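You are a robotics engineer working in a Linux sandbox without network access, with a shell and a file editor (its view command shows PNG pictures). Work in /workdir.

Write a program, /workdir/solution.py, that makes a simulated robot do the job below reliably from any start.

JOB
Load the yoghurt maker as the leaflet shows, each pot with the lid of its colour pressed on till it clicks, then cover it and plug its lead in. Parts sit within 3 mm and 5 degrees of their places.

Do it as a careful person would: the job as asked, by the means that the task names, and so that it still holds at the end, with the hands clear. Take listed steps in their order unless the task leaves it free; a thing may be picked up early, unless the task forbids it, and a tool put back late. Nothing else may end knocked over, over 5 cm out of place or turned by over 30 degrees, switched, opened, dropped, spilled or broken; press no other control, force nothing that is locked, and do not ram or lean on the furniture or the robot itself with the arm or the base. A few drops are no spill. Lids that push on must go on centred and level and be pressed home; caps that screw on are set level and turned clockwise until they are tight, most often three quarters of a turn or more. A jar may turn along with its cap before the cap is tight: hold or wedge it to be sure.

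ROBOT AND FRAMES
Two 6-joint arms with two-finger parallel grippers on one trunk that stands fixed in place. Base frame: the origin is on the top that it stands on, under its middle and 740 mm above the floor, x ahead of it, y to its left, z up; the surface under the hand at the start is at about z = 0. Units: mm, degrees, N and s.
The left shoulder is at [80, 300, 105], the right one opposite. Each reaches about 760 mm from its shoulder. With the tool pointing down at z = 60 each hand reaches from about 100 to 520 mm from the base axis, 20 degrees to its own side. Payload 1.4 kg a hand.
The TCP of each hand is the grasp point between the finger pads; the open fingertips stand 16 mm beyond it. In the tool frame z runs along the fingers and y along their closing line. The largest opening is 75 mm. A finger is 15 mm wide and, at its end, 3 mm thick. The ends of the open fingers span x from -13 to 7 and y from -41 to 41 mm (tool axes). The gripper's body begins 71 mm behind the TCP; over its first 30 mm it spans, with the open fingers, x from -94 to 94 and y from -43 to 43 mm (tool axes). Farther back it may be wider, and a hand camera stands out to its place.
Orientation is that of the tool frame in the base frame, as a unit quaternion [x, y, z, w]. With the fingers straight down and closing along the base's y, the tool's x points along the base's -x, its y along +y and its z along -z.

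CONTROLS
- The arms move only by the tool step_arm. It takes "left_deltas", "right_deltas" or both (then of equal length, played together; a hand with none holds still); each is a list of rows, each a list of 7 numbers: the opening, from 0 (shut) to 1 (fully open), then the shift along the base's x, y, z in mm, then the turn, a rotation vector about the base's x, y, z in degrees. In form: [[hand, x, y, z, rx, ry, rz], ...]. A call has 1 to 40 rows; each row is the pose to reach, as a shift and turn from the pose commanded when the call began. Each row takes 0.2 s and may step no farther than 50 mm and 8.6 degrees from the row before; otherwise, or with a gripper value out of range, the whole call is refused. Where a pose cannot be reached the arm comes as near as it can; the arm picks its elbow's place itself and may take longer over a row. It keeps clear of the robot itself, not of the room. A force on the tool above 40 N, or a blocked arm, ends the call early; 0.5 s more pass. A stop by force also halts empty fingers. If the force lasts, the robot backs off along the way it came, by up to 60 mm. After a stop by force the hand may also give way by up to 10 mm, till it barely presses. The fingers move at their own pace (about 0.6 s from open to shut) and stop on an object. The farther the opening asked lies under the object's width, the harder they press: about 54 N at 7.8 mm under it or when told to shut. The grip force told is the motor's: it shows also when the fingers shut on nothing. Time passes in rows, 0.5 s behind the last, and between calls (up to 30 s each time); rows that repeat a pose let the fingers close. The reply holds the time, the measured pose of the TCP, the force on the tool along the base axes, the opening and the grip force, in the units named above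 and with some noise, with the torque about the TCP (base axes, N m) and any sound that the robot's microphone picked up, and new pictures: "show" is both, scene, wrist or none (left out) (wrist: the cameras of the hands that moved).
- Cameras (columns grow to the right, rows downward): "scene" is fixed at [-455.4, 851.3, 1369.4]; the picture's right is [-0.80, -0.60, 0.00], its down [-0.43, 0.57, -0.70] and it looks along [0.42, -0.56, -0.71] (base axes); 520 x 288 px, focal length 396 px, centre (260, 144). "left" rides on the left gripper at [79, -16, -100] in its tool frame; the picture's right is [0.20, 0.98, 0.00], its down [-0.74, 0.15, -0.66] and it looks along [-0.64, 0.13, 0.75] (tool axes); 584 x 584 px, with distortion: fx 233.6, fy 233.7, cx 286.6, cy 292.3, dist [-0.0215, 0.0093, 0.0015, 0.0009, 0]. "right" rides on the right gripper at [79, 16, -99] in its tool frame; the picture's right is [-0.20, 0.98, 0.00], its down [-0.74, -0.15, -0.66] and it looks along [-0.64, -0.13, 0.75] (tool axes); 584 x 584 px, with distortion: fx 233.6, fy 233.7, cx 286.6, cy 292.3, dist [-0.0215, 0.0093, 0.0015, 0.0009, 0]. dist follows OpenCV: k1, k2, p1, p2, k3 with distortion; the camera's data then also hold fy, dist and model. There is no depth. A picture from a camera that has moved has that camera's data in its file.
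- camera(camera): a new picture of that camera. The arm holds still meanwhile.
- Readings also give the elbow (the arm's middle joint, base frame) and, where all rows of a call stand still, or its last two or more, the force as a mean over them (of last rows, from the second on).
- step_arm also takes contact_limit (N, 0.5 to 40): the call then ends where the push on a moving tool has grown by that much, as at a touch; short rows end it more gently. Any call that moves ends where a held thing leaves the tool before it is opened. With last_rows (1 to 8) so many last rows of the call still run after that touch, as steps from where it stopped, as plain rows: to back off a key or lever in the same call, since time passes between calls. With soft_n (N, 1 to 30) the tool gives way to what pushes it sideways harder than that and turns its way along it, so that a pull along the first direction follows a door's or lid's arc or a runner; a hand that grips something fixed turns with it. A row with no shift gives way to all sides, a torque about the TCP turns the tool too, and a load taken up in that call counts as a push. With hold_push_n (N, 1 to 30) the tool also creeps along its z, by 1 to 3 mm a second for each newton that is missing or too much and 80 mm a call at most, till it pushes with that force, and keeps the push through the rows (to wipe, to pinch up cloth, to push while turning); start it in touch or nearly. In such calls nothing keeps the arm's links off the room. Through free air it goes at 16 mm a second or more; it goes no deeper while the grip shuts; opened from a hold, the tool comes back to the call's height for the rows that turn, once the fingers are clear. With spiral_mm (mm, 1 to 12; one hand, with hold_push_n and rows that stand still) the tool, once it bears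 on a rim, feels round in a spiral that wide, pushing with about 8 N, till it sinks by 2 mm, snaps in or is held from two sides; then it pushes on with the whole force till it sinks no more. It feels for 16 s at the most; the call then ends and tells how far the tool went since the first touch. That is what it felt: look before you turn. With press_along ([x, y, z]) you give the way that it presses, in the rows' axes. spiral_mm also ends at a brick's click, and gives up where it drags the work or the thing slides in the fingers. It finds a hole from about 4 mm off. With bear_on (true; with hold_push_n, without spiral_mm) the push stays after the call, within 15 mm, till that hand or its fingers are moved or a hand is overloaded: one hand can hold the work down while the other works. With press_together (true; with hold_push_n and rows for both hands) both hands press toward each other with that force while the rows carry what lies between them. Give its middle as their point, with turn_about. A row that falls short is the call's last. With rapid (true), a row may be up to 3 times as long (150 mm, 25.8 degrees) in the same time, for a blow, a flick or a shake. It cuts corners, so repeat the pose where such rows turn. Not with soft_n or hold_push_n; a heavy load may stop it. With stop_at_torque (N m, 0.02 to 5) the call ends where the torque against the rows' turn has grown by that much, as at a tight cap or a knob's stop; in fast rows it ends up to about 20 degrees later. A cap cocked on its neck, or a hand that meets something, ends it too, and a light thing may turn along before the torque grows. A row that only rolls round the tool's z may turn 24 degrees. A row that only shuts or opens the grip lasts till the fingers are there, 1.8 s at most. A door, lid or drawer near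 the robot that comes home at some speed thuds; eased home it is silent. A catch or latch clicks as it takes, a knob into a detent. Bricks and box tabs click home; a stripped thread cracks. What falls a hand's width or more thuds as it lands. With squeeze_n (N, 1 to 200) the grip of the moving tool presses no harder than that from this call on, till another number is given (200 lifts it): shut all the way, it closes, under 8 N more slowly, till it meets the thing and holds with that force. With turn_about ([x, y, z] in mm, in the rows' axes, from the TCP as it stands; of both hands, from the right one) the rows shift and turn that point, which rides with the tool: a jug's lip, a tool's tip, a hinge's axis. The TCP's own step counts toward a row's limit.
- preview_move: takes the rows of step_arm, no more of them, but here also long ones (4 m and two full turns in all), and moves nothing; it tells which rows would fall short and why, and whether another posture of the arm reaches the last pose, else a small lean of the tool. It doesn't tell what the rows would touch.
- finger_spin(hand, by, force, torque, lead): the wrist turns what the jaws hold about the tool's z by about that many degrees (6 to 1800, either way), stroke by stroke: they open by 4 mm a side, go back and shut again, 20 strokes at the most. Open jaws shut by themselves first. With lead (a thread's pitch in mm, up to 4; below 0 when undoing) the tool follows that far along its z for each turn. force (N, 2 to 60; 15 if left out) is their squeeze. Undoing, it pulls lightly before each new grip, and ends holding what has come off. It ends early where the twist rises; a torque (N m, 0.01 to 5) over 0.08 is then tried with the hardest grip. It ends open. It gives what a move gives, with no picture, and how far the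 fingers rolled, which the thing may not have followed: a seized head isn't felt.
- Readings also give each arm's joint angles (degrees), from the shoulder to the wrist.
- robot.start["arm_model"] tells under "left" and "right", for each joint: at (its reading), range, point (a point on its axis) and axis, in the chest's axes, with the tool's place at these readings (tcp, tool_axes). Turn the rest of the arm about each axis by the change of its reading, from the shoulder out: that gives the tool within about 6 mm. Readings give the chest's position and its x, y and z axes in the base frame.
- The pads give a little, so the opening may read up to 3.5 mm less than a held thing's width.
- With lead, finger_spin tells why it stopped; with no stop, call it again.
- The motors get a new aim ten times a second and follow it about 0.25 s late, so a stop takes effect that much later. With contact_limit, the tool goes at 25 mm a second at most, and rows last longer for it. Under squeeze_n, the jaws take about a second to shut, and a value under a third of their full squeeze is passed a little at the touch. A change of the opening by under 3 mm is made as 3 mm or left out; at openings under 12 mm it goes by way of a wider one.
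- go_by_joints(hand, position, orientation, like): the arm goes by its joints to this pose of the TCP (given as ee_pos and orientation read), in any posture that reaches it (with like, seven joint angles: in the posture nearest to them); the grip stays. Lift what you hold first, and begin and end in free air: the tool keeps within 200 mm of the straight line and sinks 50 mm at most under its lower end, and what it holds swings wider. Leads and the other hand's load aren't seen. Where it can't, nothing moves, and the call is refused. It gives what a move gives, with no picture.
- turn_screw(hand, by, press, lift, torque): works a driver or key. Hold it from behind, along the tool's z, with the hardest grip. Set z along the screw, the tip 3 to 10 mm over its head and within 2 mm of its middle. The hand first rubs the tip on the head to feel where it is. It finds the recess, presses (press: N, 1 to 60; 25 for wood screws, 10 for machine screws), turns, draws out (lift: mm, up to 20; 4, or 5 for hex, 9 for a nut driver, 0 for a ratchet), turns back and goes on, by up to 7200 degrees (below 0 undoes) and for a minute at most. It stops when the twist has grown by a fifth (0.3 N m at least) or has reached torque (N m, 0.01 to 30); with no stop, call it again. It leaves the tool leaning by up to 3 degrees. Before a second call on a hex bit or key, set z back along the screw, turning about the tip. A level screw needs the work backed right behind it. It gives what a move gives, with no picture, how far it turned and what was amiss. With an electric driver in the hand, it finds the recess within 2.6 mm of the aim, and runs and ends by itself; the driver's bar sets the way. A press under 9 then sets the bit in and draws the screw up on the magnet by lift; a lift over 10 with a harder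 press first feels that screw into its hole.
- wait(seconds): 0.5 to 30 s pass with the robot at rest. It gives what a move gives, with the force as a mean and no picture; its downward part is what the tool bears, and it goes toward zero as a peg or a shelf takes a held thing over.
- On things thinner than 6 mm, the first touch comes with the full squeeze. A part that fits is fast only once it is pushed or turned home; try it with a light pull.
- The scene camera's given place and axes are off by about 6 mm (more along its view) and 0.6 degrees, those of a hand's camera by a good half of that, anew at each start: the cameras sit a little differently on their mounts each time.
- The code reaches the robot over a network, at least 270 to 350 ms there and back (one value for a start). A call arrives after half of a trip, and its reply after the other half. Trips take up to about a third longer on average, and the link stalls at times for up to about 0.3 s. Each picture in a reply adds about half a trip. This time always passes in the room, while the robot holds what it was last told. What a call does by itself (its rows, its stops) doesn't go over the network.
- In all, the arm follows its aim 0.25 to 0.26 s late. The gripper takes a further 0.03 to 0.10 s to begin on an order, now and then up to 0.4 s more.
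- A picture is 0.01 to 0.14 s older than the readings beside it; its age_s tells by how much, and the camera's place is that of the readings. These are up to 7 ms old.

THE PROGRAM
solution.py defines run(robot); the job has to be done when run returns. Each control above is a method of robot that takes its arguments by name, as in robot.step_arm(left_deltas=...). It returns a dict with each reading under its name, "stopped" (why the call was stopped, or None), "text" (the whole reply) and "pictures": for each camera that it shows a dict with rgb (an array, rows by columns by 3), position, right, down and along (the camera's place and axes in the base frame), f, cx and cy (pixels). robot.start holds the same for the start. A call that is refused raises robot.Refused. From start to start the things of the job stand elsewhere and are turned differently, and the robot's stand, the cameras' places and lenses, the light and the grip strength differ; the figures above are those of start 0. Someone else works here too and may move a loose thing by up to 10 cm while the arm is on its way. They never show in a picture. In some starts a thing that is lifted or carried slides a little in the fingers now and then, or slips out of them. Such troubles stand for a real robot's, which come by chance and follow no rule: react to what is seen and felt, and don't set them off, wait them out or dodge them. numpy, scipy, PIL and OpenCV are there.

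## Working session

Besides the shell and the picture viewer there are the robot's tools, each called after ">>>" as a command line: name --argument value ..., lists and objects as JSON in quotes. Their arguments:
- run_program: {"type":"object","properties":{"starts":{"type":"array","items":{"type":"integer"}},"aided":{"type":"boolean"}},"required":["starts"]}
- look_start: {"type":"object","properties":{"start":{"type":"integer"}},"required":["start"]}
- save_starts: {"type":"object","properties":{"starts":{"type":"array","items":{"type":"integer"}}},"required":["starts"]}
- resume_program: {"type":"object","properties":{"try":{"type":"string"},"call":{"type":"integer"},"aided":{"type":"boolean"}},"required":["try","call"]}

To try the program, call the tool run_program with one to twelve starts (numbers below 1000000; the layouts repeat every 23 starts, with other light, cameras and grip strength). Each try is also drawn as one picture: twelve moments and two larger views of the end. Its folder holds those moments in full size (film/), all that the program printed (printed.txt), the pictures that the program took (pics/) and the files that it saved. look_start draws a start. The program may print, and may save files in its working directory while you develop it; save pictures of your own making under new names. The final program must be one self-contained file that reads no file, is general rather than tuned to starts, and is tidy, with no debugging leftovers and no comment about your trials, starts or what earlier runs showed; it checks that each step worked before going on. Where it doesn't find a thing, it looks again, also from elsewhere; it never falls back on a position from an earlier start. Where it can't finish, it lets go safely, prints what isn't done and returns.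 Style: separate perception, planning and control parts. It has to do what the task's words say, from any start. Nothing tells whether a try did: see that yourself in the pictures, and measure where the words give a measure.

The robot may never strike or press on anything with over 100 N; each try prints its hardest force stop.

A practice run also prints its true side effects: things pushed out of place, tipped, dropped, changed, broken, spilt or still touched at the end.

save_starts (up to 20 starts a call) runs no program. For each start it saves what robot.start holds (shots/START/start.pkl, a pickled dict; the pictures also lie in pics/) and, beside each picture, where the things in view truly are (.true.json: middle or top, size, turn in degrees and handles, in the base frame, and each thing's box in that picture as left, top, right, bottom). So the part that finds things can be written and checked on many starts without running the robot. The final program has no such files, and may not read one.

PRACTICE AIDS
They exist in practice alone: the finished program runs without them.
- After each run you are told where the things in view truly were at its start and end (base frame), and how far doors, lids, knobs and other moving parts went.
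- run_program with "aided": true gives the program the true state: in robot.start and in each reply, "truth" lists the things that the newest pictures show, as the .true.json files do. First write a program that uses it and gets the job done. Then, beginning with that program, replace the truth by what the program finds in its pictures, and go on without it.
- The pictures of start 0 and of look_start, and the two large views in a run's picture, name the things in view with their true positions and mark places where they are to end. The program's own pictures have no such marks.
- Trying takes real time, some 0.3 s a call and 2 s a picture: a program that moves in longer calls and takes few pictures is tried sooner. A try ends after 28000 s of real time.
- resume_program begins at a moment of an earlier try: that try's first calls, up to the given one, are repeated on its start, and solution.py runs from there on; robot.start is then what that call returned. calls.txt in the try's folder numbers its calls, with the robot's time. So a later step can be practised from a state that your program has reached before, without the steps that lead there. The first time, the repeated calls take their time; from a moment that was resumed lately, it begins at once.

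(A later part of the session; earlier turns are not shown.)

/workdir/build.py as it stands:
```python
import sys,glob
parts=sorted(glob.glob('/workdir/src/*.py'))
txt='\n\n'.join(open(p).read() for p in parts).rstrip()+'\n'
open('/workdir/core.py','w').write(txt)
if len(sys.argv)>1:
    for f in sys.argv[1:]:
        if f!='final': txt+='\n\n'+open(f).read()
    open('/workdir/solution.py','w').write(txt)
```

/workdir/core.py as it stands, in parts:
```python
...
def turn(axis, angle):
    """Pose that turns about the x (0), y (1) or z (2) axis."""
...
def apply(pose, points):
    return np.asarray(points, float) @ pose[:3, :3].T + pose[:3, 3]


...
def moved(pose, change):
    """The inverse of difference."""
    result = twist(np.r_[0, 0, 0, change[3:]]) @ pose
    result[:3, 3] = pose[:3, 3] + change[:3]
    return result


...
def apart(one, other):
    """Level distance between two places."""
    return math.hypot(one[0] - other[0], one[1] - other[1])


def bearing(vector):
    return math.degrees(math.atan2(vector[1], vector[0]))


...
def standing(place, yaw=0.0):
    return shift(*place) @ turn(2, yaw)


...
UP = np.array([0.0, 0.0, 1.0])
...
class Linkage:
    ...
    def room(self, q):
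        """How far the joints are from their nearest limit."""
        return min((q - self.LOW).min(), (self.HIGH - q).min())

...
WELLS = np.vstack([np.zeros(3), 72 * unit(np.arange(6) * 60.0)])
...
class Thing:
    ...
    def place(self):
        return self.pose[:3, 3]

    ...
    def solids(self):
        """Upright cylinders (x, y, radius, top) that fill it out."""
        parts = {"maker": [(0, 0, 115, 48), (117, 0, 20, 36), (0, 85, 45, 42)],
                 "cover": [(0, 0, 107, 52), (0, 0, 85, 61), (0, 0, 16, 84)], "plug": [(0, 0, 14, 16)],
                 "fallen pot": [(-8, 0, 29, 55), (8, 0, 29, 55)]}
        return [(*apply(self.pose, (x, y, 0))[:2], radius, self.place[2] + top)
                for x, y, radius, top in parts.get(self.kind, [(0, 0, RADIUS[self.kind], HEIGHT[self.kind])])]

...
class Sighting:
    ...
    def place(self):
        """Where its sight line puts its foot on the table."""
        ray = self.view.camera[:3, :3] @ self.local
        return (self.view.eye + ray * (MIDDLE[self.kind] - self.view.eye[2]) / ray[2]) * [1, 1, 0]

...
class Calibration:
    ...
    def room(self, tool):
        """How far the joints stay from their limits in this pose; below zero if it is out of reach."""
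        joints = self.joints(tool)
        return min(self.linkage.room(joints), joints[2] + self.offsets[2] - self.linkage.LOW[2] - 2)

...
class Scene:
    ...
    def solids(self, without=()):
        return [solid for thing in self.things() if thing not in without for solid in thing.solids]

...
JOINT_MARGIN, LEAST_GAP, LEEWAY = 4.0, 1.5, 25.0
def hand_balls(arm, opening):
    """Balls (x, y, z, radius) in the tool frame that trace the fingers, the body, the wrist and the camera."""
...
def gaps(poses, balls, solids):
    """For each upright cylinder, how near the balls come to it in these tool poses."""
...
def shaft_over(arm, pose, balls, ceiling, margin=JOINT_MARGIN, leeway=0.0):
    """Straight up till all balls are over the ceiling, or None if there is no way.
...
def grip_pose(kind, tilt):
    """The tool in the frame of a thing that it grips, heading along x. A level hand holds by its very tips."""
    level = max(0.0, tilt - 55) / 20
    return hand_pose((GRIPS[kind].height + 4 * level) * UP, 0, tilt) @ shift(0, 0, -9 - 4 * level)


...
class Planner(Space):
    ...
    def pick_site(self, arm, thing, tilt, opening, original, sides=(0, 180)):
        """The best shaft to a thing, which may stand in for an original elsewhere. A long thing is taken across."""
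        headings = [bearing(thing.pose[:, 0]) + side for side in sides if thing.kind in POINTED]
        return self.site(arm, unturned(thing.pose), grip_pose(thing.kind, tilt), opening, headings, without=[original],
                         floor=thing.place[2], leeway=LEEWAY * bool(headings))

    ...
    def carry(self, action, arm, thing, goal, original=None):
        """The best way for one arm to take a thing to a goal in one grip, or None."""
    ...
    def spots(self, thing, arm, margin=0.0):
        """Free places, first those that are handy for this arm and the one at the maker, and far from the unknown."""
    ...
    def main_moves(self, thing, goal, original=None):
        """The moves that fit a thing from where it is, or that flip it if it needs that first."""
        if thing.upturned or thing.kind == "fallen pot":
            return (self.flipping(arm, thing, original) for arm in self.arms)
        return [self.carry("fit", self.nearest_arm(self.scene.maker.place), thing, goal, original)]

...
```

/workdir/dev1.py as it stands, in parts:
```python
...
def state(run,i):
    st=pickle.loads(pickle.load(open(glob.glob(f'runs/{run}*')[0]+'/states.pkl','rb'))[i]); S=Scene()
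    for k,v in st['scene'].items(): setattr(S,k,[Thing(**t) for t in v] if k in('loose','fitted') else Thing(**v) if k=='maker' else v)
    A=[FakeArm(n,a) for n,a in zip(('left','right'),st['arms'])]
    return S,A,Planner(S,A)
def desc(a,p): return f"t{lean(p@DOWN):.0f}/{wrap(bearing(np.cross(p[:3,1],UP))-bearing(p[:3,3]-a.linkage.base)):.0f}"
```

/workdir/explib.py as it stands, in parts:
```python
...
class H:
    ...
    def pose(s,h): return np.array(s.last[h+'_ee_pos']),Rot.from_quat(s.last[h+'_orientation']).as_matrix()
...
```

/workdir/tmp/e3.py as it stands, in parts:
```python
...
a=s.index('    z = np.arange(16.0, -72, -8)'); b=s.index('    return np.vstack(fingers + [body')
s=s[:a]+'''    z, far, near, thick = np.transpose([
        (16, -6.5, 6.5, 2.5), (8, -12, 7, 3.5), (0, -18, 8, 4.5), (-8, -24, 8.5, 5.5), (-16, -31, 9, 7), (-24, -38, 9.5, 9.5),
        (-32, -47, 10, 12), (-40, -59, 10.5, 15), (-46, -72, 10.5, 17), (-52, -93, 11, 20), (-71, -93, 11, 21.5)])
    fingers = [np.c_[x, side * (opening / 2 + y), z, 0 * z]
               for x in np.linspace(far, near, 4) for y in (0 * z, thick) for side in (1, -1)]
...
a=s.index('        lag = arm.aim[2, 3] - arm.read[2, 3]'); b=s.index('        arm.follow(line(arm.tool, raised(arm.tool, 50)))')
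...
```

>>> resume_program --try "077_start155" --call 323 --aided true

```text
start 155: the program ran to its end; ended at 779 s after 77 calls; force stops 0; side effects: none; picture: runs/078_start155/film.png
truly, at the start (base frame, mm): yoghurt maker middle [352.0, -292.0, 26.0], turned -90.0 degrees; plain yoghurt pot middle [175.0, -343.0, 32.0], turned 142.0 degrees; damson yoghurt pot middle [399.0, -625.0, 32.0], turned -134.0 degrees; quince yoghurt pot middle [49.0, -482.0, 32.0], turned 24.0 degrees; damson yoghurt pot middle [523.0, -258.0, 32.0], turned 0.0 degrees; quince yoghurt pot middle [215.0, -534.0, 32.0], turned 1.0 degrees; damson yoghurt pot middle [282.0, -623.0, 32.0], turned -82.0 degrees; quince yoghurt pot middle [425.0, -480.0, 32.0], turned 83.0 degrees; clear cover middle [537.0, 31.0, 42.0], turned -94.0 degrees; white pot lid middle [356.0, 66.0, 8.0], turned 174.0 degrees; purple pot lid middle [182.0, 149.0, 8.0], turned -63.0 degrees; yellow pot lid middle [314.0, -27.0, 8.0], turned -98.0 degrees; purple pot lid middle [155.0, 54.0, 8.0], turned 59.0 degrees; yellow pot lid middle [388.0, -749.0, 8.0], turned -168.0 degrees; purple pot lid middle [173.0, -118.0, 8.0], turned 113.0 degrees; yellow pot lid middle [262.0, 240.0, 8.0], turned -87.0 degrees
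truly, at the end (base frame, mm): yoghurt maker middle [353.0, -292.0, 26.0], turned -90.0 degrees; plain yoghurt pot middle [354.0, -300.0, 56.0], turned 145.0 degrees; damson yoghurt pot middle [292.0, -264.0, 56.0], turned -81.0 degrees; quince yoghurt pot middle [417.0, -336.0, 56.0], turned 129.0 degrees; damson yoghurt pot middle [416.0, -263.0, 56.0], turned 0.0 degrees; quince yoghurt pot middle [354.0, -229.0, 56.0], turned 57.0 degrees; damson yoghurt pot middle [354.0, -372.0, 56.0], turned -70.0 degrees; quince yoghurt pot middle [292.0, -336.0, 56.0], turned 116.0 degrees; clear cover middle [537.0, 31.0, 42.0], turned -94.0 degrees; white pot lid middle [354.0, -300.0, 84.0], turned 6.0 degrees; purple pot lid middle [182.0, 149.0, 8.0], turned -63.0 degrees; yellow pot lid middle [314.0, -27.0, 8.0], turned -98.0 degrees; purple pot lid middle [155.0, 54.0, 8.0], turned 59.0 degrees; yellow pot lid middle [388.0, -749.0, 8.0], turned -168.0 degrees; purple pot lid middle [173.0, -118.0, 8.0], turned 113.0 degrees; yellow pot lid middle [262.0, 240.0, 8.0], turned -87.0 degrees
The maker is loaded, covered and plugged in.
calls 378 time 779.3 cpu 13
```

```bash
cd /workdir && python3 build.py && python3 tmp/lint.py; rm -rf tmp/src_079; cp -r src tmp/src_079; ./mk; grep -c "RIG\|_run2" solution.py; grep -m1 "^RESUME" solution.py
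```

```text
0
RESUME=None
```

>>> run_program --starts '[158,159,160,161,162,163,164,165,166,167]' --aided true

```text
start 158: the program ran to its end; ended at 1215 s after 668 calls; force stops 0; side effects: none; picture: runs/079_start158/film.png
truly, at the start (base frame, mm): yoghurt maker middle [352.0, -242.0, 26.0], turned -90.0 degrees; plain yoghurt pot middle [527.0, -242.0, 32.0], turned 90.0 degrees; damson yoghurt pot middle [305.0, -453.0, 32.0], turned -131.0 degrees; quince yoghurt pot middle [504.0, -412.0, 32.0], turned 99.0 degrees; damson yoghurt pot middle [526.0, -564.0, 32.0], turned 165.0 degrees; quince yoghurt pot middle [129.0, -422.0, 32.0], turned 177.0 degrees; damson yoghurt pot middle [332.0, -601.0, 32.0], turned 86.0 degrees; quince yoghurt pot middle [420.0, -467.0, 32.0], turned 126.0 degrees; clear cover middle [501.0, 59.0, 42.0], turned -89.0 degrees; white pot lid middle [164.0, -116.0, 8.0], turned 55.0 degrees; purple pot lid middle [268.0, 239.0, 8.0], turned 48.0 degrees; yellow pot lid middle [211.0, 14.0, 8.0], turned -95.0 degrees; purple pot lid middle [317.0, 153.0, 8.0], turned 177.0 degrees; yellow pot lid middle [179.0, -557.0, 8.0], turned 131.0 degrees; purple pot lid middle [327.0, 52.0, 8.0], turned -62.0 degrees; yellow pot lid middle [443.0, 273.0, 8.0], turned 57.0 degrees
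truly, at the end (base frame, mm): yoghurt maker middle [353.0, -243.0, 26.0], turned -90.0 degrees; plain yoghurt pot middle [354.0, -250.0, 56.0], turned 94.0 degrees; damson yoghurt pot middle [292.0, -215.0, 56.0], turned -95.0 degrees; quince yoghurt pot middle [292.0, -286.0, 56.0], turned 117.0 degrees; damson yoghurt pot middle [419.0, -214.0, 56.0], turned -153.0 degrees; quince yoghurt pot middle [417.0, -286.0, 56.0], turned -169.0 degrees; damson yoghurt pot middle [355.0, -321.0, 56.0], turned 129.0 degrees; quince yoghurt pot middle [355.0, -178.0, 56.0], turned 157.0 degrees; clear cover middle [356.0, -249.0, 86.0], turned -119.0 degrees; white pot lid middle [354.0, -250.0, 84.0], turned 6.0 degrees; purple pot lid middle [419.0, -214.0, 84.0], turned -22.0 degrees; yellow pot lid middle [355.0, -178.0, 84.0], turned -151.0 degrees; purple pot lid middle [355.0, -321.0, 84.0], turned 113.0 degrees; yellow pot lid middle [292.0, -286.0, 84.0], turned -163.0 degrees; purple pot lid middle [292.0, -215.0, 84.0], turned -110.0 degrees; yellow pot lid middle [417.0, -286.0, 84.0], turned -68.0 degrees
The maker is loaded, covered and plugged in.
calls 668 time 1214.6 cpu 114

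start 159: the program ran to its end; ended at 1906 s after 965 calls; force stops 0; side effects: none; picture: runs/079_start159/film.png
truly, at the start (base frame, mm): yoghurt maker middle [467.0, 180.0, 26.0], turned -135.0 degrees; plain yoghurt pot middle [53.0, 83.0, 32.0], turned -61.0 degrees; damson yoghurt pot middle [271.0, -87.0, 32.0], turned -143.0 degrees; quince yoghurt pot middle [285.0, 92.0, 32.0], turned -144.0 degrees; damson yoghurt pot middle [433.0, -77.0, 32.0], turned 6.0 degrees; quince yoghurt pot middle [236.0, 235.0, 32.0], turned -4.0 degrees; damson yoghurt pot middle [358.0, -12.0, 32.0], turned -144.0 degrees; quince yoghurt pot middle [169.0, -11.0, 32.0], turned -74.0 degrees; clear cover middle [813.0, 287.0, 42.0], turned -133.0 degrees; white pot lid middle [593.0, 423.0, 8.0], turned -141.0 degrees; purple pot lid middle [698.0, 405.0, 8.0], turned -66.0 degrees; yellow pot lid middle [504.0, 452.0, 8.0], turned 144.0 degrees; purple pot lid middle [370.0, 408.0, 8.0], turned 143.0 degrees; yellow pot lid middle [142.0, -139.0, 8.0], turned -126.0 degrees; purple pot lid middle [426.0, 554.0, 8.0], turned -51.0 degrees; yellow pot lid middle [756.0, 509.0, 8.0], turned -95.0 degrees
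truly, at the end (base frame, mm): yoghurt maker middle [464.0, 171.0, 26.0], turned -106.0 degrees; damson yoghurt pot middle [413.0, 215.0, 56.0], turned -95.0 degrees; damson yoghurt pot middle [533.0, 180.0, 56.0], turned -109.0 degrees; quince yoghurt pot middle [483.0, 232.0, 56.0], turned -27.0 degrees; clear cover middle [465.0, 163.0, 86.0], turned 178.0 degrees; white pot lid middle [464.0, 163.0, 84.0], turned -173.0 degrees; purple pot lid middle [533.0, 180.0, 84.0], turned -151.0 degrees; yellow pot lid middle [394.0, 145.0, 84.0], turned 115.0 degrees; purple pot lid middle [413.0, 215.0, 84.0], turned 111.0 degrees; yellow pot lid middle [483.0, 232.0, 84.0], turned -55.0 degrees; purple pot lid middle [444.0, 94.0, 84.0], turned -99.0 degrees; yellow pot lid middle [515.0, 112.0, 84.0], turned -72.0 degrees; lead plug middle [505.0, 305.0, 23.0], turned 164.0 degrees; succulent middle [265.0, -435.0, 53.0], turned 3.0 degrees
110 load_pot ('purple', 2) the purple pot is no longer where it was
764 put_cover_on () the cover could not be fetched
The maker is loaded, covered and plugged in.
calls 965 time 1905.5 cpu 123

start 160: the program ran to its end; ended at 1650 s after 852 calls; force stops 0; side effects: none; picture: runs/079_start160/film.png
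truly, at the start (base frame, mm): yoghurt maker middle [396.0, 110.0, 26.0], turned -135.0 degrees; plain yoghurt pot middle [99.0, 116.0, 32.0], turned -107.0 degrees; damson yoghurt pot middle [125.0, 3.0, 32.0], turned 4.0 degrees; quince yoghurt pot middle [550.0, -5.0, 32.0], turned 27.0 degrees; damson yoghurt pot middle [314.0, -100.0, 32.0], turned 68.0 degrees; quince yoghurt pot middle [210.0, -165.0, 32.0], turned -110.0 degrees; damson yoghurt pot middle [37.0, -121.0, 32.0], turned 5.0 degrees; quince yoghurt pot middle [447.0, -88.0, 32.0], turned 33.0 degrees; clear cover middle [773.0, 248.0, 42.0], turned -135.0 degrees; white pot lid middle [751.0, 480.0, 8.0], turned -71.0 degrees; purple pot lid middle [645.0, 513.0, 8.0], turned -16.0 degrees; yellow pot lid middle [432.0, 377.0, 8.0], turned -48.0 degrees; purple pot lid middle [212.0, 208.0, 8.0], turned 0.0 degrees; yellow pot lid middle [195.0, 51.0, 8.0], turned -46.0 degrees; purple pot lid middle [574.0, 319.0, 8.0], turned -130.0 degrees; yellow pot lid middle [524.0, 493.0, 8.0], turned -155.0 degrees
truly, at the end (base frame, mm): yoghurt maker middle [396.0, 99.0, 26.0], turned -128.0 degrees; plain yoghurt pot middle [394.0, 91.0, 56.0], turned -76.0 degrees; damson yoghurt pot middle [366.0, 158.0, 56.0], turned 41.0 degrees; quince yoghurt pot middle [438.0, 148.0, 56.0], turned -75.0 degrees; damson yoghurt pot middle [466.0, 81.0, 56.0], turned 160.0 degrees; quince yoghurt pot middle [322.0, 102.0, 56.0], turned 26.0 degrees; clear cover middle [395.0, 91.0, 86.0], turned -165.0 degrees; white pot lid middle [394.0, 91.0, 84.0], turned -131.0 degrees; purple pot lid middle [466.0, 81.0, 84.0], turned -64.0 degrees; yellow pot lid middle [438.0, 148.0, 84.0], turned -97.0 degrees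; purple pot lid middle [366.0, 158.0, 84.0], turned -39.0 degrees; yellow pot lid middle [322.0, 102.0, 84.0], turned -21.0 degrees; purple pot lid middle [349.0, 35.0, 84.0], turned -174.0 degrees; yellow pot lid middle [420.0, 24.0, 84.0], turned 145.0 degrees; lead plug middle [485.0, 208.0, 23.0], turned 142.0 degrees; succulent middle [194.0, -506.0, 53.0], turned 3.0 degrees
392 lid_pot ('white', 0) the white lid is no longer where it was
567 lid_pot ('purple', 6) the lid does not click
The maker is loaded, covered and plugged in.
calls 852 time 1650.1 cpu 118

start 161: the program ran to its end; ended at 1453 s after 755 calls; force stops 0; side effects: none; picture: runs/079_start161/film.png
truly, at the start (base frame, mm): yoghurt maker middle [265.0, -302.0, 26.0], turned -8.0 degrees; plain yoghurt pot middle [523.0, -390.0, 32.0], turned -179.0 degrees; damson yoghurt pot middle [516.0, -531.0, 32.0], turned 77.0 degrees; quince yoghurt pot middle [536.0, -301.0, 32.0], turned -174.0 degrees; damson yoghurt pot middle [256.0, -509.0, 32.0], turned -35.0 degrees; quince yoghurt pot middle [398.0, -483.0, 32.0], turned -178.0 degrees; damson yoghurt pot middle [325.0, -618.0, 32.0], turned -151.0 degrees; quince yoghurt pot middle [450.0, -658.0, 32.0], turned 9.0 degrees; clear cover middle [532.0, 22.0, 42.0], turned -87.0 degrees; white pot lid middle [115.0, -119.0, 8.0], turned 88.0 degrees; purple pot lid middle [136.0, 213.0, 8.0], turned 157.0 degrees; yellow pot lid middle [340.0, -21.0, 8.0], turned 10.0 degrees; purple pot lid middle [272.0, 75.0, 8.0], turned 78.0 degrees; yellow pot lid middle [157.0, -634.0, 8.0], turned 173.0 degrees; purple pot lid middle [459.0, -210.0, 8.0], turned -87.0 degrees; yellow pot lid middle [350.0, 219.0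, 8.0], turned -57.0 degrees
truly, at the end (base frame, mm): yoghurt maker middle [288.0, -295.0, 26.0], turned -99.0 degrees; plain yoghurt pot middle [289.0, -303.0, 56.0], turned -170.0 degrees; quince yoghurt pot middle [223.0, -329.0, 56.0], turned -124.0 degrees; damson yoghurt pot middle [233.0, -258.0, 56.0], turned 11.0 degrees; quince yoghurt pot middle [299.0, -232.0, 56.0], turned -103.0 degrees; damson yoghurt pot middle [278.0, -374.0, 56.0], turned -165.0 degrees; quince yoghurt pot middle [347.0, -348.0, 56.0], turned 41.0 degrees; clear cover middle [291.0, -302.0, 86.0], turned -122.0 degrees; white pot lid middle [289.0, -303.0, 84.0], turned 29.0 degrees; purple pot lid middle [356.0, -277.0, 84.0], turned 42.0 degrees; yellow pot lid middle [299.0, -232.0, 84.0], turned 10.0 degrees; purple pot lid middle [233.0, -258.0, 84.0], turned 14.0 degrees; yellow pot lid middle [223.0, -329.0, 84.0], turned -124.0 degrees; purple pot lid middle [278.0, -374.0, 84.0], turned -165.0 degrees; yellow pot lid middle [347.0, -348.0, 84.0], turned -128.0 degrees; lead plug middle [312.0, -157.0, 23.0], turned 171.0 degrees
The maker is loaded, covered and plugged in.
calls 755 time 1452.7 cpu 141

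start 162: the program ran to its end; ended at 1215 s after 636 calls; force stops 0; side effects: none; picture: runs/079_start162/film.png
truly, at the start (base frame, mm): yoghurt maker middle [352.0, -292.0, 26.0], turned -90.0 degrees; plain yoghurt pot middle [429.0, -564.0, 32.0], turned 51.0 degrees; damson yoghurt pot middle [263.0, -489.0, 32.0], turned 25.0 degrees; quince yoghurt pot middle [430.0, -472.0, 32.0], turned -16.0 degrees; damson yoghurt pot middle [538.0, -400.0, 32.0], turned -42.0 degrees; quince yoghurt pot middle [140.0, -585.0, 32.0], turned 128.0 degrees; damson yoghurt pot middle [405.0, -678.0, 32.0], turned -62.0 degrees; quince yoghurt pot middle [534.0, -484.0, 32.0], turned 98.0 degrees; clear cover middle [544.0, 38.0, 42.0], turned -92.0 degrees; white pot lid middle [363.0, 59.0, 8.0], turned -93.0 degrees; purple pot lid middle [136.0, 169.0, 8.0], turned -114.0 degrees; yellow pot lid middle [143.0, -206.0, 8.0], turned 25.0 degrees; purple pot lid middle [150.0, -69.0, 8.0], turned -96.0 degrees; yellow pot lid middle [234.0, -595.0, 8.0], turned 26.0 degrees; purple pot lid middle [293.0, -50.0, 8.0], turned -109.0 degrees; yellow pot lid middle [314.0, 162.0, 8.0], turned 149.0 degrees
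truly, at the end (base frame, mm): yoghurt maker middle [353.0, -293.0, 26.0], turned -90.0 degrees; plain yoghurt pot middle [354.0, -300.0, 56.0], turned 86.0 degrees; damson yoghurt pot middle [418.0, -264.0, 56.0], turned 77.0 degrees; quince yoghurt pot middle [293.0, -336.0, 56.0], turned 15.0 degrees; damson yoghurt pot middle [293.0, -264.0, 56.0], turned -22.0 degrees; quince yoghurt pot middle [355.0, -229.0, 56.0], turned -159.0 degrees; damson yoghurt pot middle [356.0, -373.0, 56.0], turned -72.0 degrees; quince yoghurt pot middle [417.0, -336.0, 56.0], turned 114.0 degrees; clear cover middle [356.0, -300.0, 86.0], turned -127.0 degrees; white pot lid middle [354.0, -300.0, 84.0], turned -143.0 degrees; purple pot lid middle [418.0, -264.0, 84.0], turned 140.0 degrees; yellow pot lid middle [417.0, -336.0, 84.0], turned 8.0 degrees; purple pot lid middle [293.0, -264.0, 84.0], turned -157.0 degrees; yellow pot lid middle [355.0, -229.0, 84.0], turned 84.0 degrees; purple pot lid middle [356.0, -373.0, 84.0], turned 161.0 degrees; yellow pot lid middle [293.0, -336.0, 84.0], turned 94.0 degrees
69 load_pot ('purple', 2) the purple pot is no longer where it was
The maker is loaded, covered and plugged in.
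calls 636 time 1215.1 cpu 112

start 163: the program ran to its end; ended at 1161 s after 619 calls; force stops 0; side effects: none; picture: runs/079_start163/film.png
truly, at the start (base frame, mm): yoghurt maker middle [352.0, -292.0, 26.0], turned -90.0 degrees; plain yoghurt pot middle [289.0, -722.0, 32.0], turned 35.0 degrees; damson yoghurt pot middle [379.0, -562.0, 32.0], turned -171.0 degrees; quince yoghurt pot middle [393.0, -472.0, 32.0], turned -119.0 degrees; damson yoghurt pot middle [160.0, -436.0, 32.0], turned 119.0 degrees; quince yoghurt pot middle [497.0, -508.0, 32.0], turned 169.0 degrees; damson yoghurt pot middle [229.0, -526.0, 32.0], turned -74.0 degrees; quince yoghurt pot middle [534.0, -366.0, 32.0], turned 148.0 degrees; clear cover middle [544.0, 50.0, 42.0], turned -88.0 degrees; white pot lid middle [350.0, 33.0, 8.0], turned 13.0 degrees; purple pot lid middle [178.0, 181.0, 8.0], turned 167.0 degrees; yellow pot lid middle [45.0, -100.0, 8.0], turned -76.0 degrees; purple pot lid middle [197.0, 60.0, 8.0], turned -171.0 degrees; yellow pot lid middle [530.0, -627.0, 8.0], turned 41.0 degrees; purple pot lid middle [384.0, -57.0, 8.0], turned -96.0 degrees; yellow pot lid middle [342.0, 253.0, 8.0], turned -140.0 degrees
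truly, at the end (base frame, mm): yoghurt maker middle [353.0, -293.0, 26.0], turned -90.0 degrees; plain yoghurt pot middle [354.0, -300.0, 56.0], turned 96.0 degrees; damson yoghurt pot middle [292.0, -265.0, 56.0], turned -122.0 degrees; quince yoghurt pot middle [293.0, -335.0, 56.0], turned -85.0 degrees; damson yoghurt pot middle [417.0, -264.0, 56.0], turned -149.0 degrees; quince yoghurt pot middle [419.0, -336.0, 56.0], turned -171.0 degrees; damson yoghurt pot middle [354.0, -372.0, 56.0], turned -64.0 degrees; quince yoghurt pot middle [356.0, -228.0, 56.0], turned 155.0 degrees; clear cover middle [356.0, -300.0, 86.0], turned -126.0 degrees; white pot lid middle [354.0, -300.0, 84.0], turned -37.0 degrees; purple pot lid middle [417.0, -264.0, 84.0], turned 95.0 degrees; yellow pot lid middle [419.0, -336.0, 84.0], turned -164.0 degrees; purple pot lid middle [354.0, -372.0, 84.0], turned 74.0 degrees; yellow pot lid middle [356.0, -228.0, 84.0], turned 75.0 degrees; purple pot lid middle [292.0, -265.0, 84.0], turned -125.0 degrees; yellow pot lid middle [293.0, -335.0, 84.0], turned -169.0 degrees
The maker is loaded, covered and plugged in.
calls 619 time 1161.0 cpu 118

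start 164: the program ran to its end; ended at 1260 s after 675 calls; force stops 0; side effects: none; picture: runs/079_start164/film.png
truly, at the start (base frame, mm): yoghurt maker middle [352.0, -292.0, 26.0], turned -90.0 degrees; plain yoghurt pot middle [268.0, -570.0, 32.0], turned -29.0 degrees; damson yoghurt pot middle [162.0, -516.0, 32.0], turned -13.0 degrees; quince yoghurt pot middle [168.0, -254.0, 32.0], turned 81.0 degrees; damson yoghurt pot middle [366.0, -696.0, 32.0], turned -35.0 degrees; quince yoghurt pot middle [369.0, -478.0, 32.0], turned 169.0 degrees; damson yoghurt pot middle [514.0, -545.0, 32.0], turned 32.0 degrees; quince yoghurt pot middle [534.0, -308.0, 32.0], turned -168.0 degrees; clear cover middle [514.0, 60.0, 42.0], turned -89.0 degrees; white pot lid middle [309.0, 71.0, 8.0], turned -92.0 degrees; purple pot lid middle [240.0, 245.0, 8.0], turned -107.0 degrees; yellow pot lid middle [115.0, -67.0, 8.0], turned -110.0 degrees; purple pot lid middle [189.0, 29.0, 8.0], turned -19.0 degrees; yellow pot lid middle [624.0, -633.0, 8.0], turned -169.0 degrees; purple pot lid middle [333.0, -2.0, 8.0], turned -92.0 degrees; yellow pot lid middle [385.0, 216.0, 8.0], turned -100.0 degrees
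truly, at the end (base frame, mm): yoghurt maker middle [353.0, -293.0, 26.0], turned -90.0 degrees; plain yoghurt pot middle [355.0, -300.0, 56.0], turned 23.0 degrees; damson yoghurt pot middle [292.0, -264.0, 56.0], turned 45.0 degrees; quince yoghurt pot middle [418.0, -336.0, 56.0], turned 84.0 degrees; damson yoghurt pot middle [355.0, -372.0, 56.0], turned -46.0 degrees; quince yoghurt pot middle [354.0, -228.0, 56.0], turned -159.0 degrees; damson yoghurt pot middle [418.0, -264.0, 56.0], turned 66.0 degrees; quince yoghurt pot middle [294.0, -335.0, 56.0], turned -158.0 degrees; clear cover middle [356.0, -300.0, 86.0], turned -128.0 degrees; white pot lid middle [355.0, -300.0, 84.0], turned -148.0 degrees; purple pot lid middle [418.0, -264.0, 84.0], turned -172.0 degrees; yellow pot lid middle [354.0, -228.0, 84.0], turned 172.0 degrees; purple pot lid middle [355.0, -372.0, 84.0], turned -131.0 degrees; yellow pot lid middle [418.0, -336.0, 84.0], turned -144.0 degrees; purple pot lid middle [292.0, -264.0, 84.0], turned -130.0 degrees; yellow pot lid middle [294.0, -335.0, 84.0], turned -122.0 degrees
The maker is loaded, covered and plugged in.
calls 675 time 1260.1 cpu 110

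start 165: the program ran to its end; ended at 1207 s after 336 calls; force stops 0; side effects: none; picture: runs/079_start165/film.png
truly, at the start (base frame, mm): yoghurt maker middle [352.0, -292.0, 26.0], turned -90.0 degrees; plain yoghurt pot middle [170.0, -315.0, 32.0], turned 54.0 degrees; damson yoghurt pot middle [165.0, -687.0, 32.0], turned 104.0 degrees; quince yoghurt pot middle [252.0, -481.0, 32.0], turned -87.0 degrees; damson yoghurt pot middle [509.0, -620.0, 32.0], turned -8.0 degrees; quince yoghurt pot middle [137.0, -503.0, 32.0], turned 89.0 degrees; damson yoghurt pot middle [555.0, -540.0, 32.0], turned -72.0 degrees; quince yoghurt pot middle [471.0, -469.0, 32.0], turned -76.0 degrees; clear cover middle [556.0, 63.0, 42.0], turned -94.0 degrees; white pot lid middle [355.0, 71.0, 8.0], turned -74.0 degrees; purple pot lid middle [168.0, -33.0, 8.0], turned 158.0 degrees; purple pot lid middle [149.0, -127.0, 8.0], turned -153.0 degrees; yellow pot lid middle [361.0, -688.0, 8.0], turned 153.0 degrees; purple pot lid middle [328.0, 227.0, 8.0], turned -125.0 degrees; yellow pot lid middle [142.0, 118.0, 8.0], turned -148.0 degrees; lead plug middle [277.0, -120.0, 8.0], turned 90.0 degrees
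truly, at the end (base frame, mm): yoghurt maker middle [353.0, -292.0, 26.0], turned -90.0 degrees; plain yoghurt pot middle [354.0, -300.0, 56.0], turned 40.0 degrees; damson yoghurt pot middle [292.0, -264.0, 56.0], turned 174.0 degrees; quince yoghurt pot middle [252.0, -481.0, 32.0], turned -87.0 degrees; damson yoghurt pot middle [354.0, -372.0, 56.0], turned 29.0 degrees; quince yoghurt pot middle [137.0, -503.0, 32.0], turned 89.0 degrees; damson yoghurt pot middle [346.0, -447.0, 27.0], turned -98.0 degrees; quince yoghurt pot middle [471.0, -469.0, 32.0], turned -76.0 degrees; clear cover middle [556.0, 63.0, 42.0], turned -94.0 degrees; white pot lid middle [355.0, 71.0, 8.0], turned -74.0 degrees; purple pot lid middle [168.0, -33.0, 8.0], turned 158.0 degrees; yellow pot lid middle [274.0, -55.0, 8.0], turned -116.0 degrees; yellow pot lid middle [361.0, -688.0, 8.0], turned 153.0 degrees; purple pot lid middle [328.0, 227.0, 8.0], turned -125.0 degrees; yellow pot lid middle [142.0, 118.0, 8.0], turned -148.0 degrees; lead plug middle [277.0, -120.0, 8.0], turned 90.0 degrees
31 load_pot ('white', 0) the white pot is no longer where it was
153 load_pot ('purple', 4) the right arm was stopped
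221 load_pot ('purple', 6) no purple pot is to be found within reach
249 load_pot ('purple', 6) no purple pot is to be found within reach
277 load_pot ('purple', 6) no purple pot is to be found within reach
305 load_pot ('purple', 6) no purple pot is to be found within reach
333 load_pot ('purple', 6) no purple pot is to be found within reach
Could not put a purple pot in well 6: no purple pot is to be found within reach.
Not done: put a purple pot in well 6; put a yellow pot in well 1; put a yellow pot in well 3; put a yellow pot in well 5; press a white lid on the pot in well 0; press a purple lid on the pot in well 2; press a purple lid on the pot in well 4; press a purple lid on the pot in well 6; press a yellow lid on the pot in well 1; press a yellow lid on the pot in well 3; press a yellow lid on the pot in well 5; put the cover on; plug the lead in.
calls 336 time 1207.0 cpu 448

start 166: the program ran to its end; ended at 1361 s after 703 calls; force stops 1, the hardest at 40 N; side effects: none; picture: runs/079_start166/film.png
truly, at the start (base frame, mm): yoghurt maker middle [352.0, -292.0, 26.0], turned -90.0 degrees; plain yoghurt pot middle [532.0, -361.0, 32.0], turned -27.0 degrees; damson yoghurt pot middle [90.0, -455.0, 32.0], turned 109.0 degrees; quince yoghurt pot middle [362.0, -486.0, 32.0], turned 130.0 degrees; damson yoghurt pot middle [429.0, -604.0, 32.0], turned -25.0 degrees; quince yoghurt pot middle [523.0, -482.0, 32.0], turned 93.0 degrees; damson yoghurt pot middle [256.0, -715.0, 32.0], turned 170.0 degrees; quince yoghurt pot middle [136.0, -214.0, 32.0], turned 91.0 degrees; clear cover middle [533.0, 70.0, 42.0], turned -94.0 degrees; white pot lid middle [163.0, 35.0, 8.0], turned -141.0 degrees; purple pot lid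 middle [197.0, 155.0, 8.0], turned -84.0 degrees; yellow pot lid middle [162.0, -85.0, 8.0], turned 109.0 degrees; purple pot lid middle [261.0, 60.0, 8.0], turned -77.0 degrees; purple pot lid middle [292.0, 223.0, 8.0], turned 158.0 degrees; yellow pot lid middle [338.0, 116.0, 8.0], turned -88.0 degrees; lead plug middle [277.0, -120.0, 8.0], turned 90.0 degrees
truly, at the end (base frame, mm): yoghurt maker middle [352.0, -292.0, 26.0], turned -90.0 degrees; plain yoghurt pot middle [354.0, -300.0, 56.0], turned -20.0 degrees; damson yoghurt pot middle [418.0, -265.0, 56.0], turned -132.0 degrees; quince yoghurt pot middle [355.0, -229.0, 56.0], turned 161.0 degrees; damson yoghurt pot middle [293.0, -265.0, 56.0], turned 24.0 degrees; quince yoghurt pot middle [293.0, -336.0, 56.0], turned 122.0 degrees; damson yoghurt pot middle [354.0, -372.0, 56.0], turned 177.0 degrees; quince yoghurt pot middle [416.0, -337.0, 56.0], turned 57.0 degrees; clear cover middle [356.0, -300.0, 86.0], turned -137.0 degrees; white pot lid middle [354.0, -300.0, 84.0], turned 158.0 degrees; purple pot lid middle [354.0, -372.0, 84.0], turned 170.0 degrees; yellow pot lid middle [355.0, -229.0, 84.0], turned 39.0 degrees; purple pot lid middle [293.0, -265.0, 84.0], turned -132.0 degrees; yellow pot lid middle [293.0, -336.0, 84.0], turned -143.0 degrees; purple pot lid middle [418.0, -265.0, 84.0], turned 96.0 degrees; yellow pot lid middle [416.0, -337.0, 84.0], turned -167.0 degrees
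591 put_cover_on () the right arm was stopped
The maker is loaded, covered and plugged in.
calls 703 time 1360.6 cpu 143

start 167: the program ran to its end; ended at 1409 s after 717 calls; force stops 0; side effects: none; picture: runs/079_start167/film.png
truly, at the start (base frame, mm): yoghurt maker middle [251.0, -349.0, 26.0], turned 4.0 degrees; plain yoghurt pot middle [519.0, -483.0, 32.0], turned -106.0 degrees; damson yoghurt pot middle [400.0, -583.0, 32.0], turned 59.0 degrees; quince yoghurt pot middle [76.0, -630.0, 32.0], turned 101.0 degrees; damson yoghurt pot middle [443.0, -339.0, 32.0], turned -161.0 degrees; quince yoghurt pot middle [78.0, -534.0, 32.0], turned 92.0 degrees; damson yoghurt pot middle [537.0, -594.0, 32.0], turned -151.0 degrees; quince yoghurt pot middle [296.0, -528.0, 32.0], turned -86.0 degrees; clear cover middle [513.0, 72.0, 42.0], turned -85.0 degrees; white pot lid middle [317.0, 225.0, 8.0], turned -96.0 degrees; purple pot lid middle [257.0, 79.0, 8.0], turned -85.0 degrees; yellow pot lid middle [346.0, 120.0, 8.0], turned 19.0 degrees; purple pot lid middle [75.0, 100.0, 8.0], turned 120.0 degrees; yellow pot lid middle [403.0, -679.0, 8.0], turned 48.0 degrees; purple pot lid middle [152.0, -129.0, 8.0], turned 146.0 degrees; yellow pot lid middle [56.0, -102.0, 8.0], turned -35.0 degrees
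truly, at the end (base frame, mm): yoghurt maker middle [274.0, -339.0, 26.0], turned -97.0 degrees; plain yoghurt pot middle [276.0, -347.0, 56.0], turned -96.0 degrees; damson yoghurt pot middle [266.0, -418.0, 56.0], turned 38.0 degrees; quince yoghurt pot middle [209.0, -375.0, 56.0], turned 130.0 degrees; damson yoghurt pot middle [218.0, -303.0, 56.0], turned -177.0 degrees; quince yoghurt pot middle [284.0, -276.0, 56.0], turned 169.0 degrees; quince yoghurt pot middle [332.0, -390.0, 56.0], turned -45.0 degrees; clear cover middle [275.0, -346.0, 86.0], turned -133.0 degrees; white pot lid middle [276.0, -347.0, 84.0], turned -173.0 degrees; purple pot lid middle [218.0, -303.0, 84.0], turned -159.0 degrees; yellow pot lid middle [284.0, -276.0, 84.0], turned -46.0 degrees; yellow pot lid middle [209.0, -375.0, 84.0], turned 39.0 degrees; purple pot lid middle [266.0, -418.0, 84.0], turned 40.0 degrees; yellow pot lid middle [332.0, -390.0, 84.0], turned -84.0 degrees
The maker is loaded, covered and plugged in.
calls 717 time 1409.1 cpu 124
```

```bash
cd /workdir; W=170 ./trc 079_start165 152 162 | grep -v "drift" | head -12;  W=170 ./trc 079_start165 188 215 | grep -v "drift\|lookout\|bear" | head -14; echo; W=170 ./trc 079_start166 578 592 | grep -v "drift" | tail -12; echo; W=170 ./trc 079_start160 552 568 | grep -v drift | tail -14; echo;  grep "plan 1.*cover\|confirm cover" runs/079_start159/trace.txt | cut -c1-130 | awk 'NR%3==0' | head -20
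```

```text
152 396s  load [-0.7  0.3 38. ] pitch 29.59 lean 0.02 [ 552.  -538.9   64.2] 0.95/53 0.95/53 w 53.0 ([ 554., -540.,   60.]), 1)
153 400s ! heard: thud | stopped in row 18 (right hand): the held thing left the tool; the commanded pose is now the measured one
153 400s TROUBLE load_pot the right arm was stopped
155 403s lookout [ 341.1 -437.     0. ]
157 406s  confirm purple fallen pot True [ 339.4 -448.4   -0.3] 0.80/66 ([ 346., -447.,    0.]), 90)
157 406s lookout [ 349.3 -300.1    2.3]
159 413s  maker True [ 348.8 -300.7    1.8] 90.02 0.70/228 n2 ([ 356.2, -301.5,    0. ]), 90.0)
159 413s plan 2 fit right purple pot [ 506.9 -625.     0. ] t30/0 [ 348.8 -372.7   25.8] 3.53
161 431s  confirm purple pot True [ 506.  -621.3    3.1] 0.88/65 ([ 509., -620.,    0.]), 0)
161 431s plan 1 fit right purple pot [ 506.  -621.3    3.1] t30/-0 [ 348.8 -372.7   25.8] 3.43
192 478s  sink -1.24 off [ 0.1 -0.1] F [-0.7 -0.3  8.9]
196 485s  admit True 0.93/69 [ 0.2 -0.5 -1.3] ([ 354., -372.,   24.]), 0)
196 485s STEP 5 load_pot ('purple', 6) cpu112
196 485s plan 1
198 491s  confirm purple fallen pot True [ 338.8 -450.3   -0.9] 0.76/65 ([ 346., -447.,    0.]), 90)
198 491s plan 1
200 500s  maker True [ 348.7 -301.6    1.9] 89.75 0.72/275 n2 ([ 357.2, -301.5,    0. ]), 90.0)
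200 500s plan 1
202 515s plan 1
204 524s plan 1
206 534s  confirm plug True [ 272.3 -118.6   -2.9] 1.00/46 None
206 534s plan 1
208 544s plan 1
210 558s  confirm yellow pot True [ 246.3 -484.5    0.8] 0.81/60 ([ 252., -481.,    0.]), 0)

584 1136s  sink 1.56 off [-1.5 -0.6] F [-4.9  3.2  9. ]
585 1138s   bear 4 [-4.8 -0.2 -0.5 -0.3  0.9  0.5] [ 3.8 -0.5 10.3] False
586 1141s   bear 4 [-3.4 -4.1 -0.3 -0.7  0.4 -0. ] [-1.5 10.5 15.1] False
587 1143s   bear 4 [-1.6 -4.   0.9 -0.6  0.1 -0.1] [-7.2 11.  13.3] False
588 1146s   bear 4 [-0.  -0.6  2.  -0.2 -0.  -0.2] [-10.2   2.2   8.6] False
589 1148s   bear 4 [-0.4  3.5  2.   0.4  0.3  0.2] [-8.3 -4.2  3.4] False
590 1151s   bear 4 [-2.7  4.2  0.5  0.5  0.8  0.2] [ 0.6 -0.9 10.5] False
591 1152s ! stopped in row 3 (right hand): the force on the tool passed its limit at 40 N (the readings are from after the stop); the commanded pose is now the measured o
591 1152s TROUBLE put_cover_on the right arm was stopped

552 1087s  load [ 1.6 -0.1 11.3] pitch 38.27 lean 0.34 [462.2  77.9 111.4] 0.92/34 0.92/34 w 53.8 ([465.,  79., 109.]), 1)
552 1087s  maker True [391.9  89.6   1.7] 51.25 0.76/179 n2 ([393.5,  88.9,   0. ]), 52.0)
555 1091s  load [ 1.3 -0.  11.4] pitch 37.71 lean 0.17 [462.8  78.5  95.6] 1.00/37 1.00/37 w 53.8 ([465.,  80.,  92.]), 2)
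555 1091s  maker True [392.3  89.3   1.9] 51.28 0.64/138 n2 ([393.5,  88.9,   0. ]), 52.0)
561 1100s  sink 5.71 off [ 1.4 -0.7] F [-1.6 -0.2  8.2]
562 1102s   bear 6.0 [ 0.7 -1.3  4.8 -0.4 -0.3 -0.2] [-2.7  1.5  8.9] False
563 1103s   bear 9.0 [-0.2 -0.3  1.8 -0.3 -0.1 -0.1] [-3.2  1.4 15.7] False
564 1105s   bear 12.0 [-0.4  0.  -1.2 -0.2  0.2 -0.2] [-5.5  2.6 21.4] False
565 1107s   bear 15.0 [-1.8  0.5 -6.3  0.2  0.6 -0.2] [-6.3  4.5 23.9] False
566 1109s   bear 18.0 [-3.5  1.4 -9.6  0.2  0.7 -0.3] [-10.4   5.6  34. ] False
567 1112s   bear 0 [ 0.8 -1.3  1.4 -0.6 -1.  -0.3] [-10.1   6.6  17.4] False
567 1112s TROUBLE lid_pot the lid does not click

672 1218s plan 1 drag left cover [812.  287.1  10.7] t58/90 [732.  288.4  10.7] 14.9
711 1277s plan 1 drag left cover [798.  287.3   8.2] t52/90 [718.  288.7   8.2] 14.5
717 1301s plan 1 drag left cover [797.6 287.2   6.5] t52/90 [717.6 288.6   6.5] 14.5
723 1325s plan 1 drag left cover [798.2 288.    7. ] t52/90 [718.2 289.3   7. ] 14.5
729 1348s plan 1 drag left cover [798.1 287.5   7. ] t52/90 [718.1 288.9   7. ] 14.5
735 1372s plan 1 drag left cover [798.1 287.8   6.9] t52/90 [718.1 289.2   6.9] 14.5
741 1396s plan 1 drag left cover [797.8 287.1   6.6] t52/90 [717.8 288.5   6.6] 14.5
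747 1420s plan 1 drag left cover [798.3 287.3   6.7] t52/90 [718.3 288.7   6.7] 14.5
754 1444s plan 1 drag left cover [797.5 288.4   6.5] t52/90 [717.5 289.7   6.5] 14.5
761 1469s plan 1 drag left cover [798.  288.4   7.1] t52/90 [718.  289.6   7.1] 14.5
769 1496s plan 1 drag left cover [797.7 287.5   6.7] t52/90 [717.7 288.8   6.7] 14.5
775 1520s plan 1 drag left cover [797.9 288.3   6.7] t52/90 [717.9 289.6   6.7] 14.5
781 1543s plan 1 drag left cover [798.1 288.4   6.8] t52/90 [718.1 289.7   6.8] 14.5
787 1567s plan 1 drag left cover [798.  287.9   6.5] t52/90 [718.  289.2   6.5] 14.5
793 1591s plan 1 drag left cover [797.6 287.1   6.6] t52/90 [717.6 288.5   6.6] 14.5
799 1608s  confirm cover True [796.6 285.7  10.1] 0.75/40 (array([799., 287.,   0.]), 0)
835 1669s  confirm cover True [778.7 291.5  10. ] 0.93/40 (array([781., 287.,   0.]), 0)
869 1732s plan 1 fit left cover [361.8 390.8   0. ] t25/0 [463.4 168.8  48.6] 1.64
874 1742s  confirm cover True [362.3 388.2   2.7] 0.89/39 (array([365., 386.,   0.]), 0)
```

```bash
cd /workdir && cat > tmp/j1.py <<'E'
from dev1 import *
S,A,P=state('079_start165',5); t=[t for t in S.loose if t.kind=='fallen pot'][0]; a=A[1]
print([(x.name,x.place[:2].round(),round(x.support,1)) for x in S.loose if apart(x.place,t.place)<200],bearing(t.pose[:,0]))
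for side,tilt,op in product((0,180),(0,5,15,30,48),(75,64)):
    p=t.pose@turn(2,side)@grip_pose('fallen pot',tilt); sh=shaft_over(a,p,hand_balls(a,op),P.ceiling,leeway=LEEWAY)
    ps=[moved(p,o) for o in sh.offsets] if sh else [p]
    print(side,tilt,op,desc(a,p),round(a.calibration.room(p)),bool(sh),'own',gaps(ps,hand_balls(a,op),t.solids).min().round(1),'other',gaps(ps,hand_balls(a,op),S.solids([t])).min().round(1),bool(P.pick_site(a,t,tilt,op,None)))
goal=apply(S.maker.pose,WELLS[6]+24*UP)
for spot in P.spots(t,a):
    m=P.carry('stage',a,t,spot); there=replace(t,pose=standing(spot,bearing(spot-a.linkage.base)))
    print(spot,bool(m),[bool(x) for x in P.main_moves(there,goal,t)])
E
./py tmp/j1.py;  W=150 ./trc 079_start159 708 724 | grep -v "drift"; W=150 ./trc 079_start160 567 600 | grep -v "drift\|bear\|load" | head -16
```

```text
[('yellow pot', array([ 247., -484.]), np.float64(6.3)), ('yellow pot', array([ 470., -471.]), np.float64(3.2)), ('purple fallen pot', array([ 339., -448.]), np.float64(1.8))] -7.851373634698633
0 0 75 t0/20 30 True own 8.5 other -8.4 False
0 0 64 t0/20 30 True own 3.0 other -3.9 False
0 5 75 t5/20 36 True own 8.5 other -8.4 False
0 5 64 t5/20 36 True own 3.0 other -3.9 False
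0 15 75 t15/20 47 True own 8.5 other -9.3 False
0 15 64 t15/20 47 True own 3.0 other -3.8 False
0 30 75 t30/20 44 True own 8.5 other -9.2 False
0 30 64 t30/20 44 True own 3.0 other -4.8 False
0 48 75 t48/21 26 True own 8.5 other -9.7 False
0 48 64 t48/21 26 True own 3.0 other -5.6 False
180 0 75 t0/-160 -41 False own 8.5 other -8.4 False
180 0 64 t0/-160 -41 False own 3.0 other -3.8 False
180 5 75 t5/-160 -42 False own 8.5 other -8.4 False
180 5 64 t5/-160 -42 False own 3.0 other -3.9 False
180 15 75 t15/-160 -45 False own 8.5 other -8.4 False
180 15 64 t15/-160 -45 False own 3.0 other -3.8 False
180 30 75 t30/-160 -49 False own 8.5 other -8.3 False
180 30 64 t30/-160 -49 False own 3.0 other -2.9 False
180 48 75 t48/-160 -53 False own 8.5 other -33.0 False
180 48 64 t48/-160 -53 False own 3.0 other -33.0 False
[ 345. -480.    0.] False [False, False]
[ 240. -570.    0.] False [False, False]
[ 195. -570.    0.] False [False, False]
[ 165. -600.    0.] False [False, False]
[ 120. -615.    0.] False [False, False]
[  75. -585.    0.] False [False, False]
[  75. -630.    0.] False [False, False]
[ 210. -615.    0.] False [False, False]
[ 345. -525.    0.] False [False, True]
[ 285. -585.    0.] False [False, False]
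[ 150. -645.    0.] False [False, False]
[  45. -555.    0.] False [False, False]
708 1270s   bear 0 [-1.3  1.3 -2.6  0.8 -0.8  0.3] [ 2.4 -0.2 -0.3] True
709 1271s lookout [789.3 290.9   8.8]
711 1277s  confirm cover True [798.  287.3   8.2] 0.97/56 ([799., 287.,   0.]), 0)
711 1277s plan 1 drag left cover [798.  287.3   8.2] t52/90 [718.  288.7   8.2] 14.5
714 1289s  confirm cover False [798.  287.3   8.2] 0.47/25 ([799., 287.,   0.]), 0)
714 1289s plan 0
714 1289s lookout [798.  287.3   8.2]
717 1301s  confirm cover True [797.6 287.2   6.5] 0.97/56 ([799., 287.,   0.]), 0)
717 1301s plan 1 drag left cover [797.6 287.2   6.5] t52/90 [717.6 288.6   6.5] 14.5
720 1313s  confirm cover False [797.6 287.2   6.5] 0.43/23 ([799., 287.,   0.]), 0)
720 1313s plan 0
720 1313s lookout [797.6 287.2   6.5]
723 1325s  confirm cover True [798.2 288.    7. ] 0.95/55 ([799., 287.,   0.]), 0)
723 1325s plan 1 drag left cover [798.2 288.    7. ] t52/90 [718.2 289.3   7. ] 14.5
567 1112s TROUBLE lid_pot the lid does not click
577 1133s  sink 2.42 off [1.  0.7] F [-0.2  0.3  6. ]
581 1140s plan 1 fit left purple lid [644.5 509.4   0. ] t40/0 [463.5  78.3  78.4] 8.62
583 1145s  confirm purple lid True [649.5 509.1   4.6] 1.00/47 ([648., 511.,   0.]), 0)
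583 1145s plan 1 fit left purple lid [649.5 509.1   4.6] t40/-0 [463.5  78.3  78.4] 8.72
586 1152s  confirm purple lid True [648.8 506.8   5.6] 0.94/44 ([648., 511.,   0.]), 0)
591 1159s  sink -0.56 off [-0.3  0. ] F [3.1 0.7 2.3]
598 1176s  maker True [391.8  88.2   1.7] 51.06 0.76/172 n2 ([393.5,  88.9,   0. ]), 52.0)
600 1179s  maker True [391.5  87.6   1.6] 50.89 0.76/183 n2 ([393.5,  88.9,   0. ]), 52.0)
```

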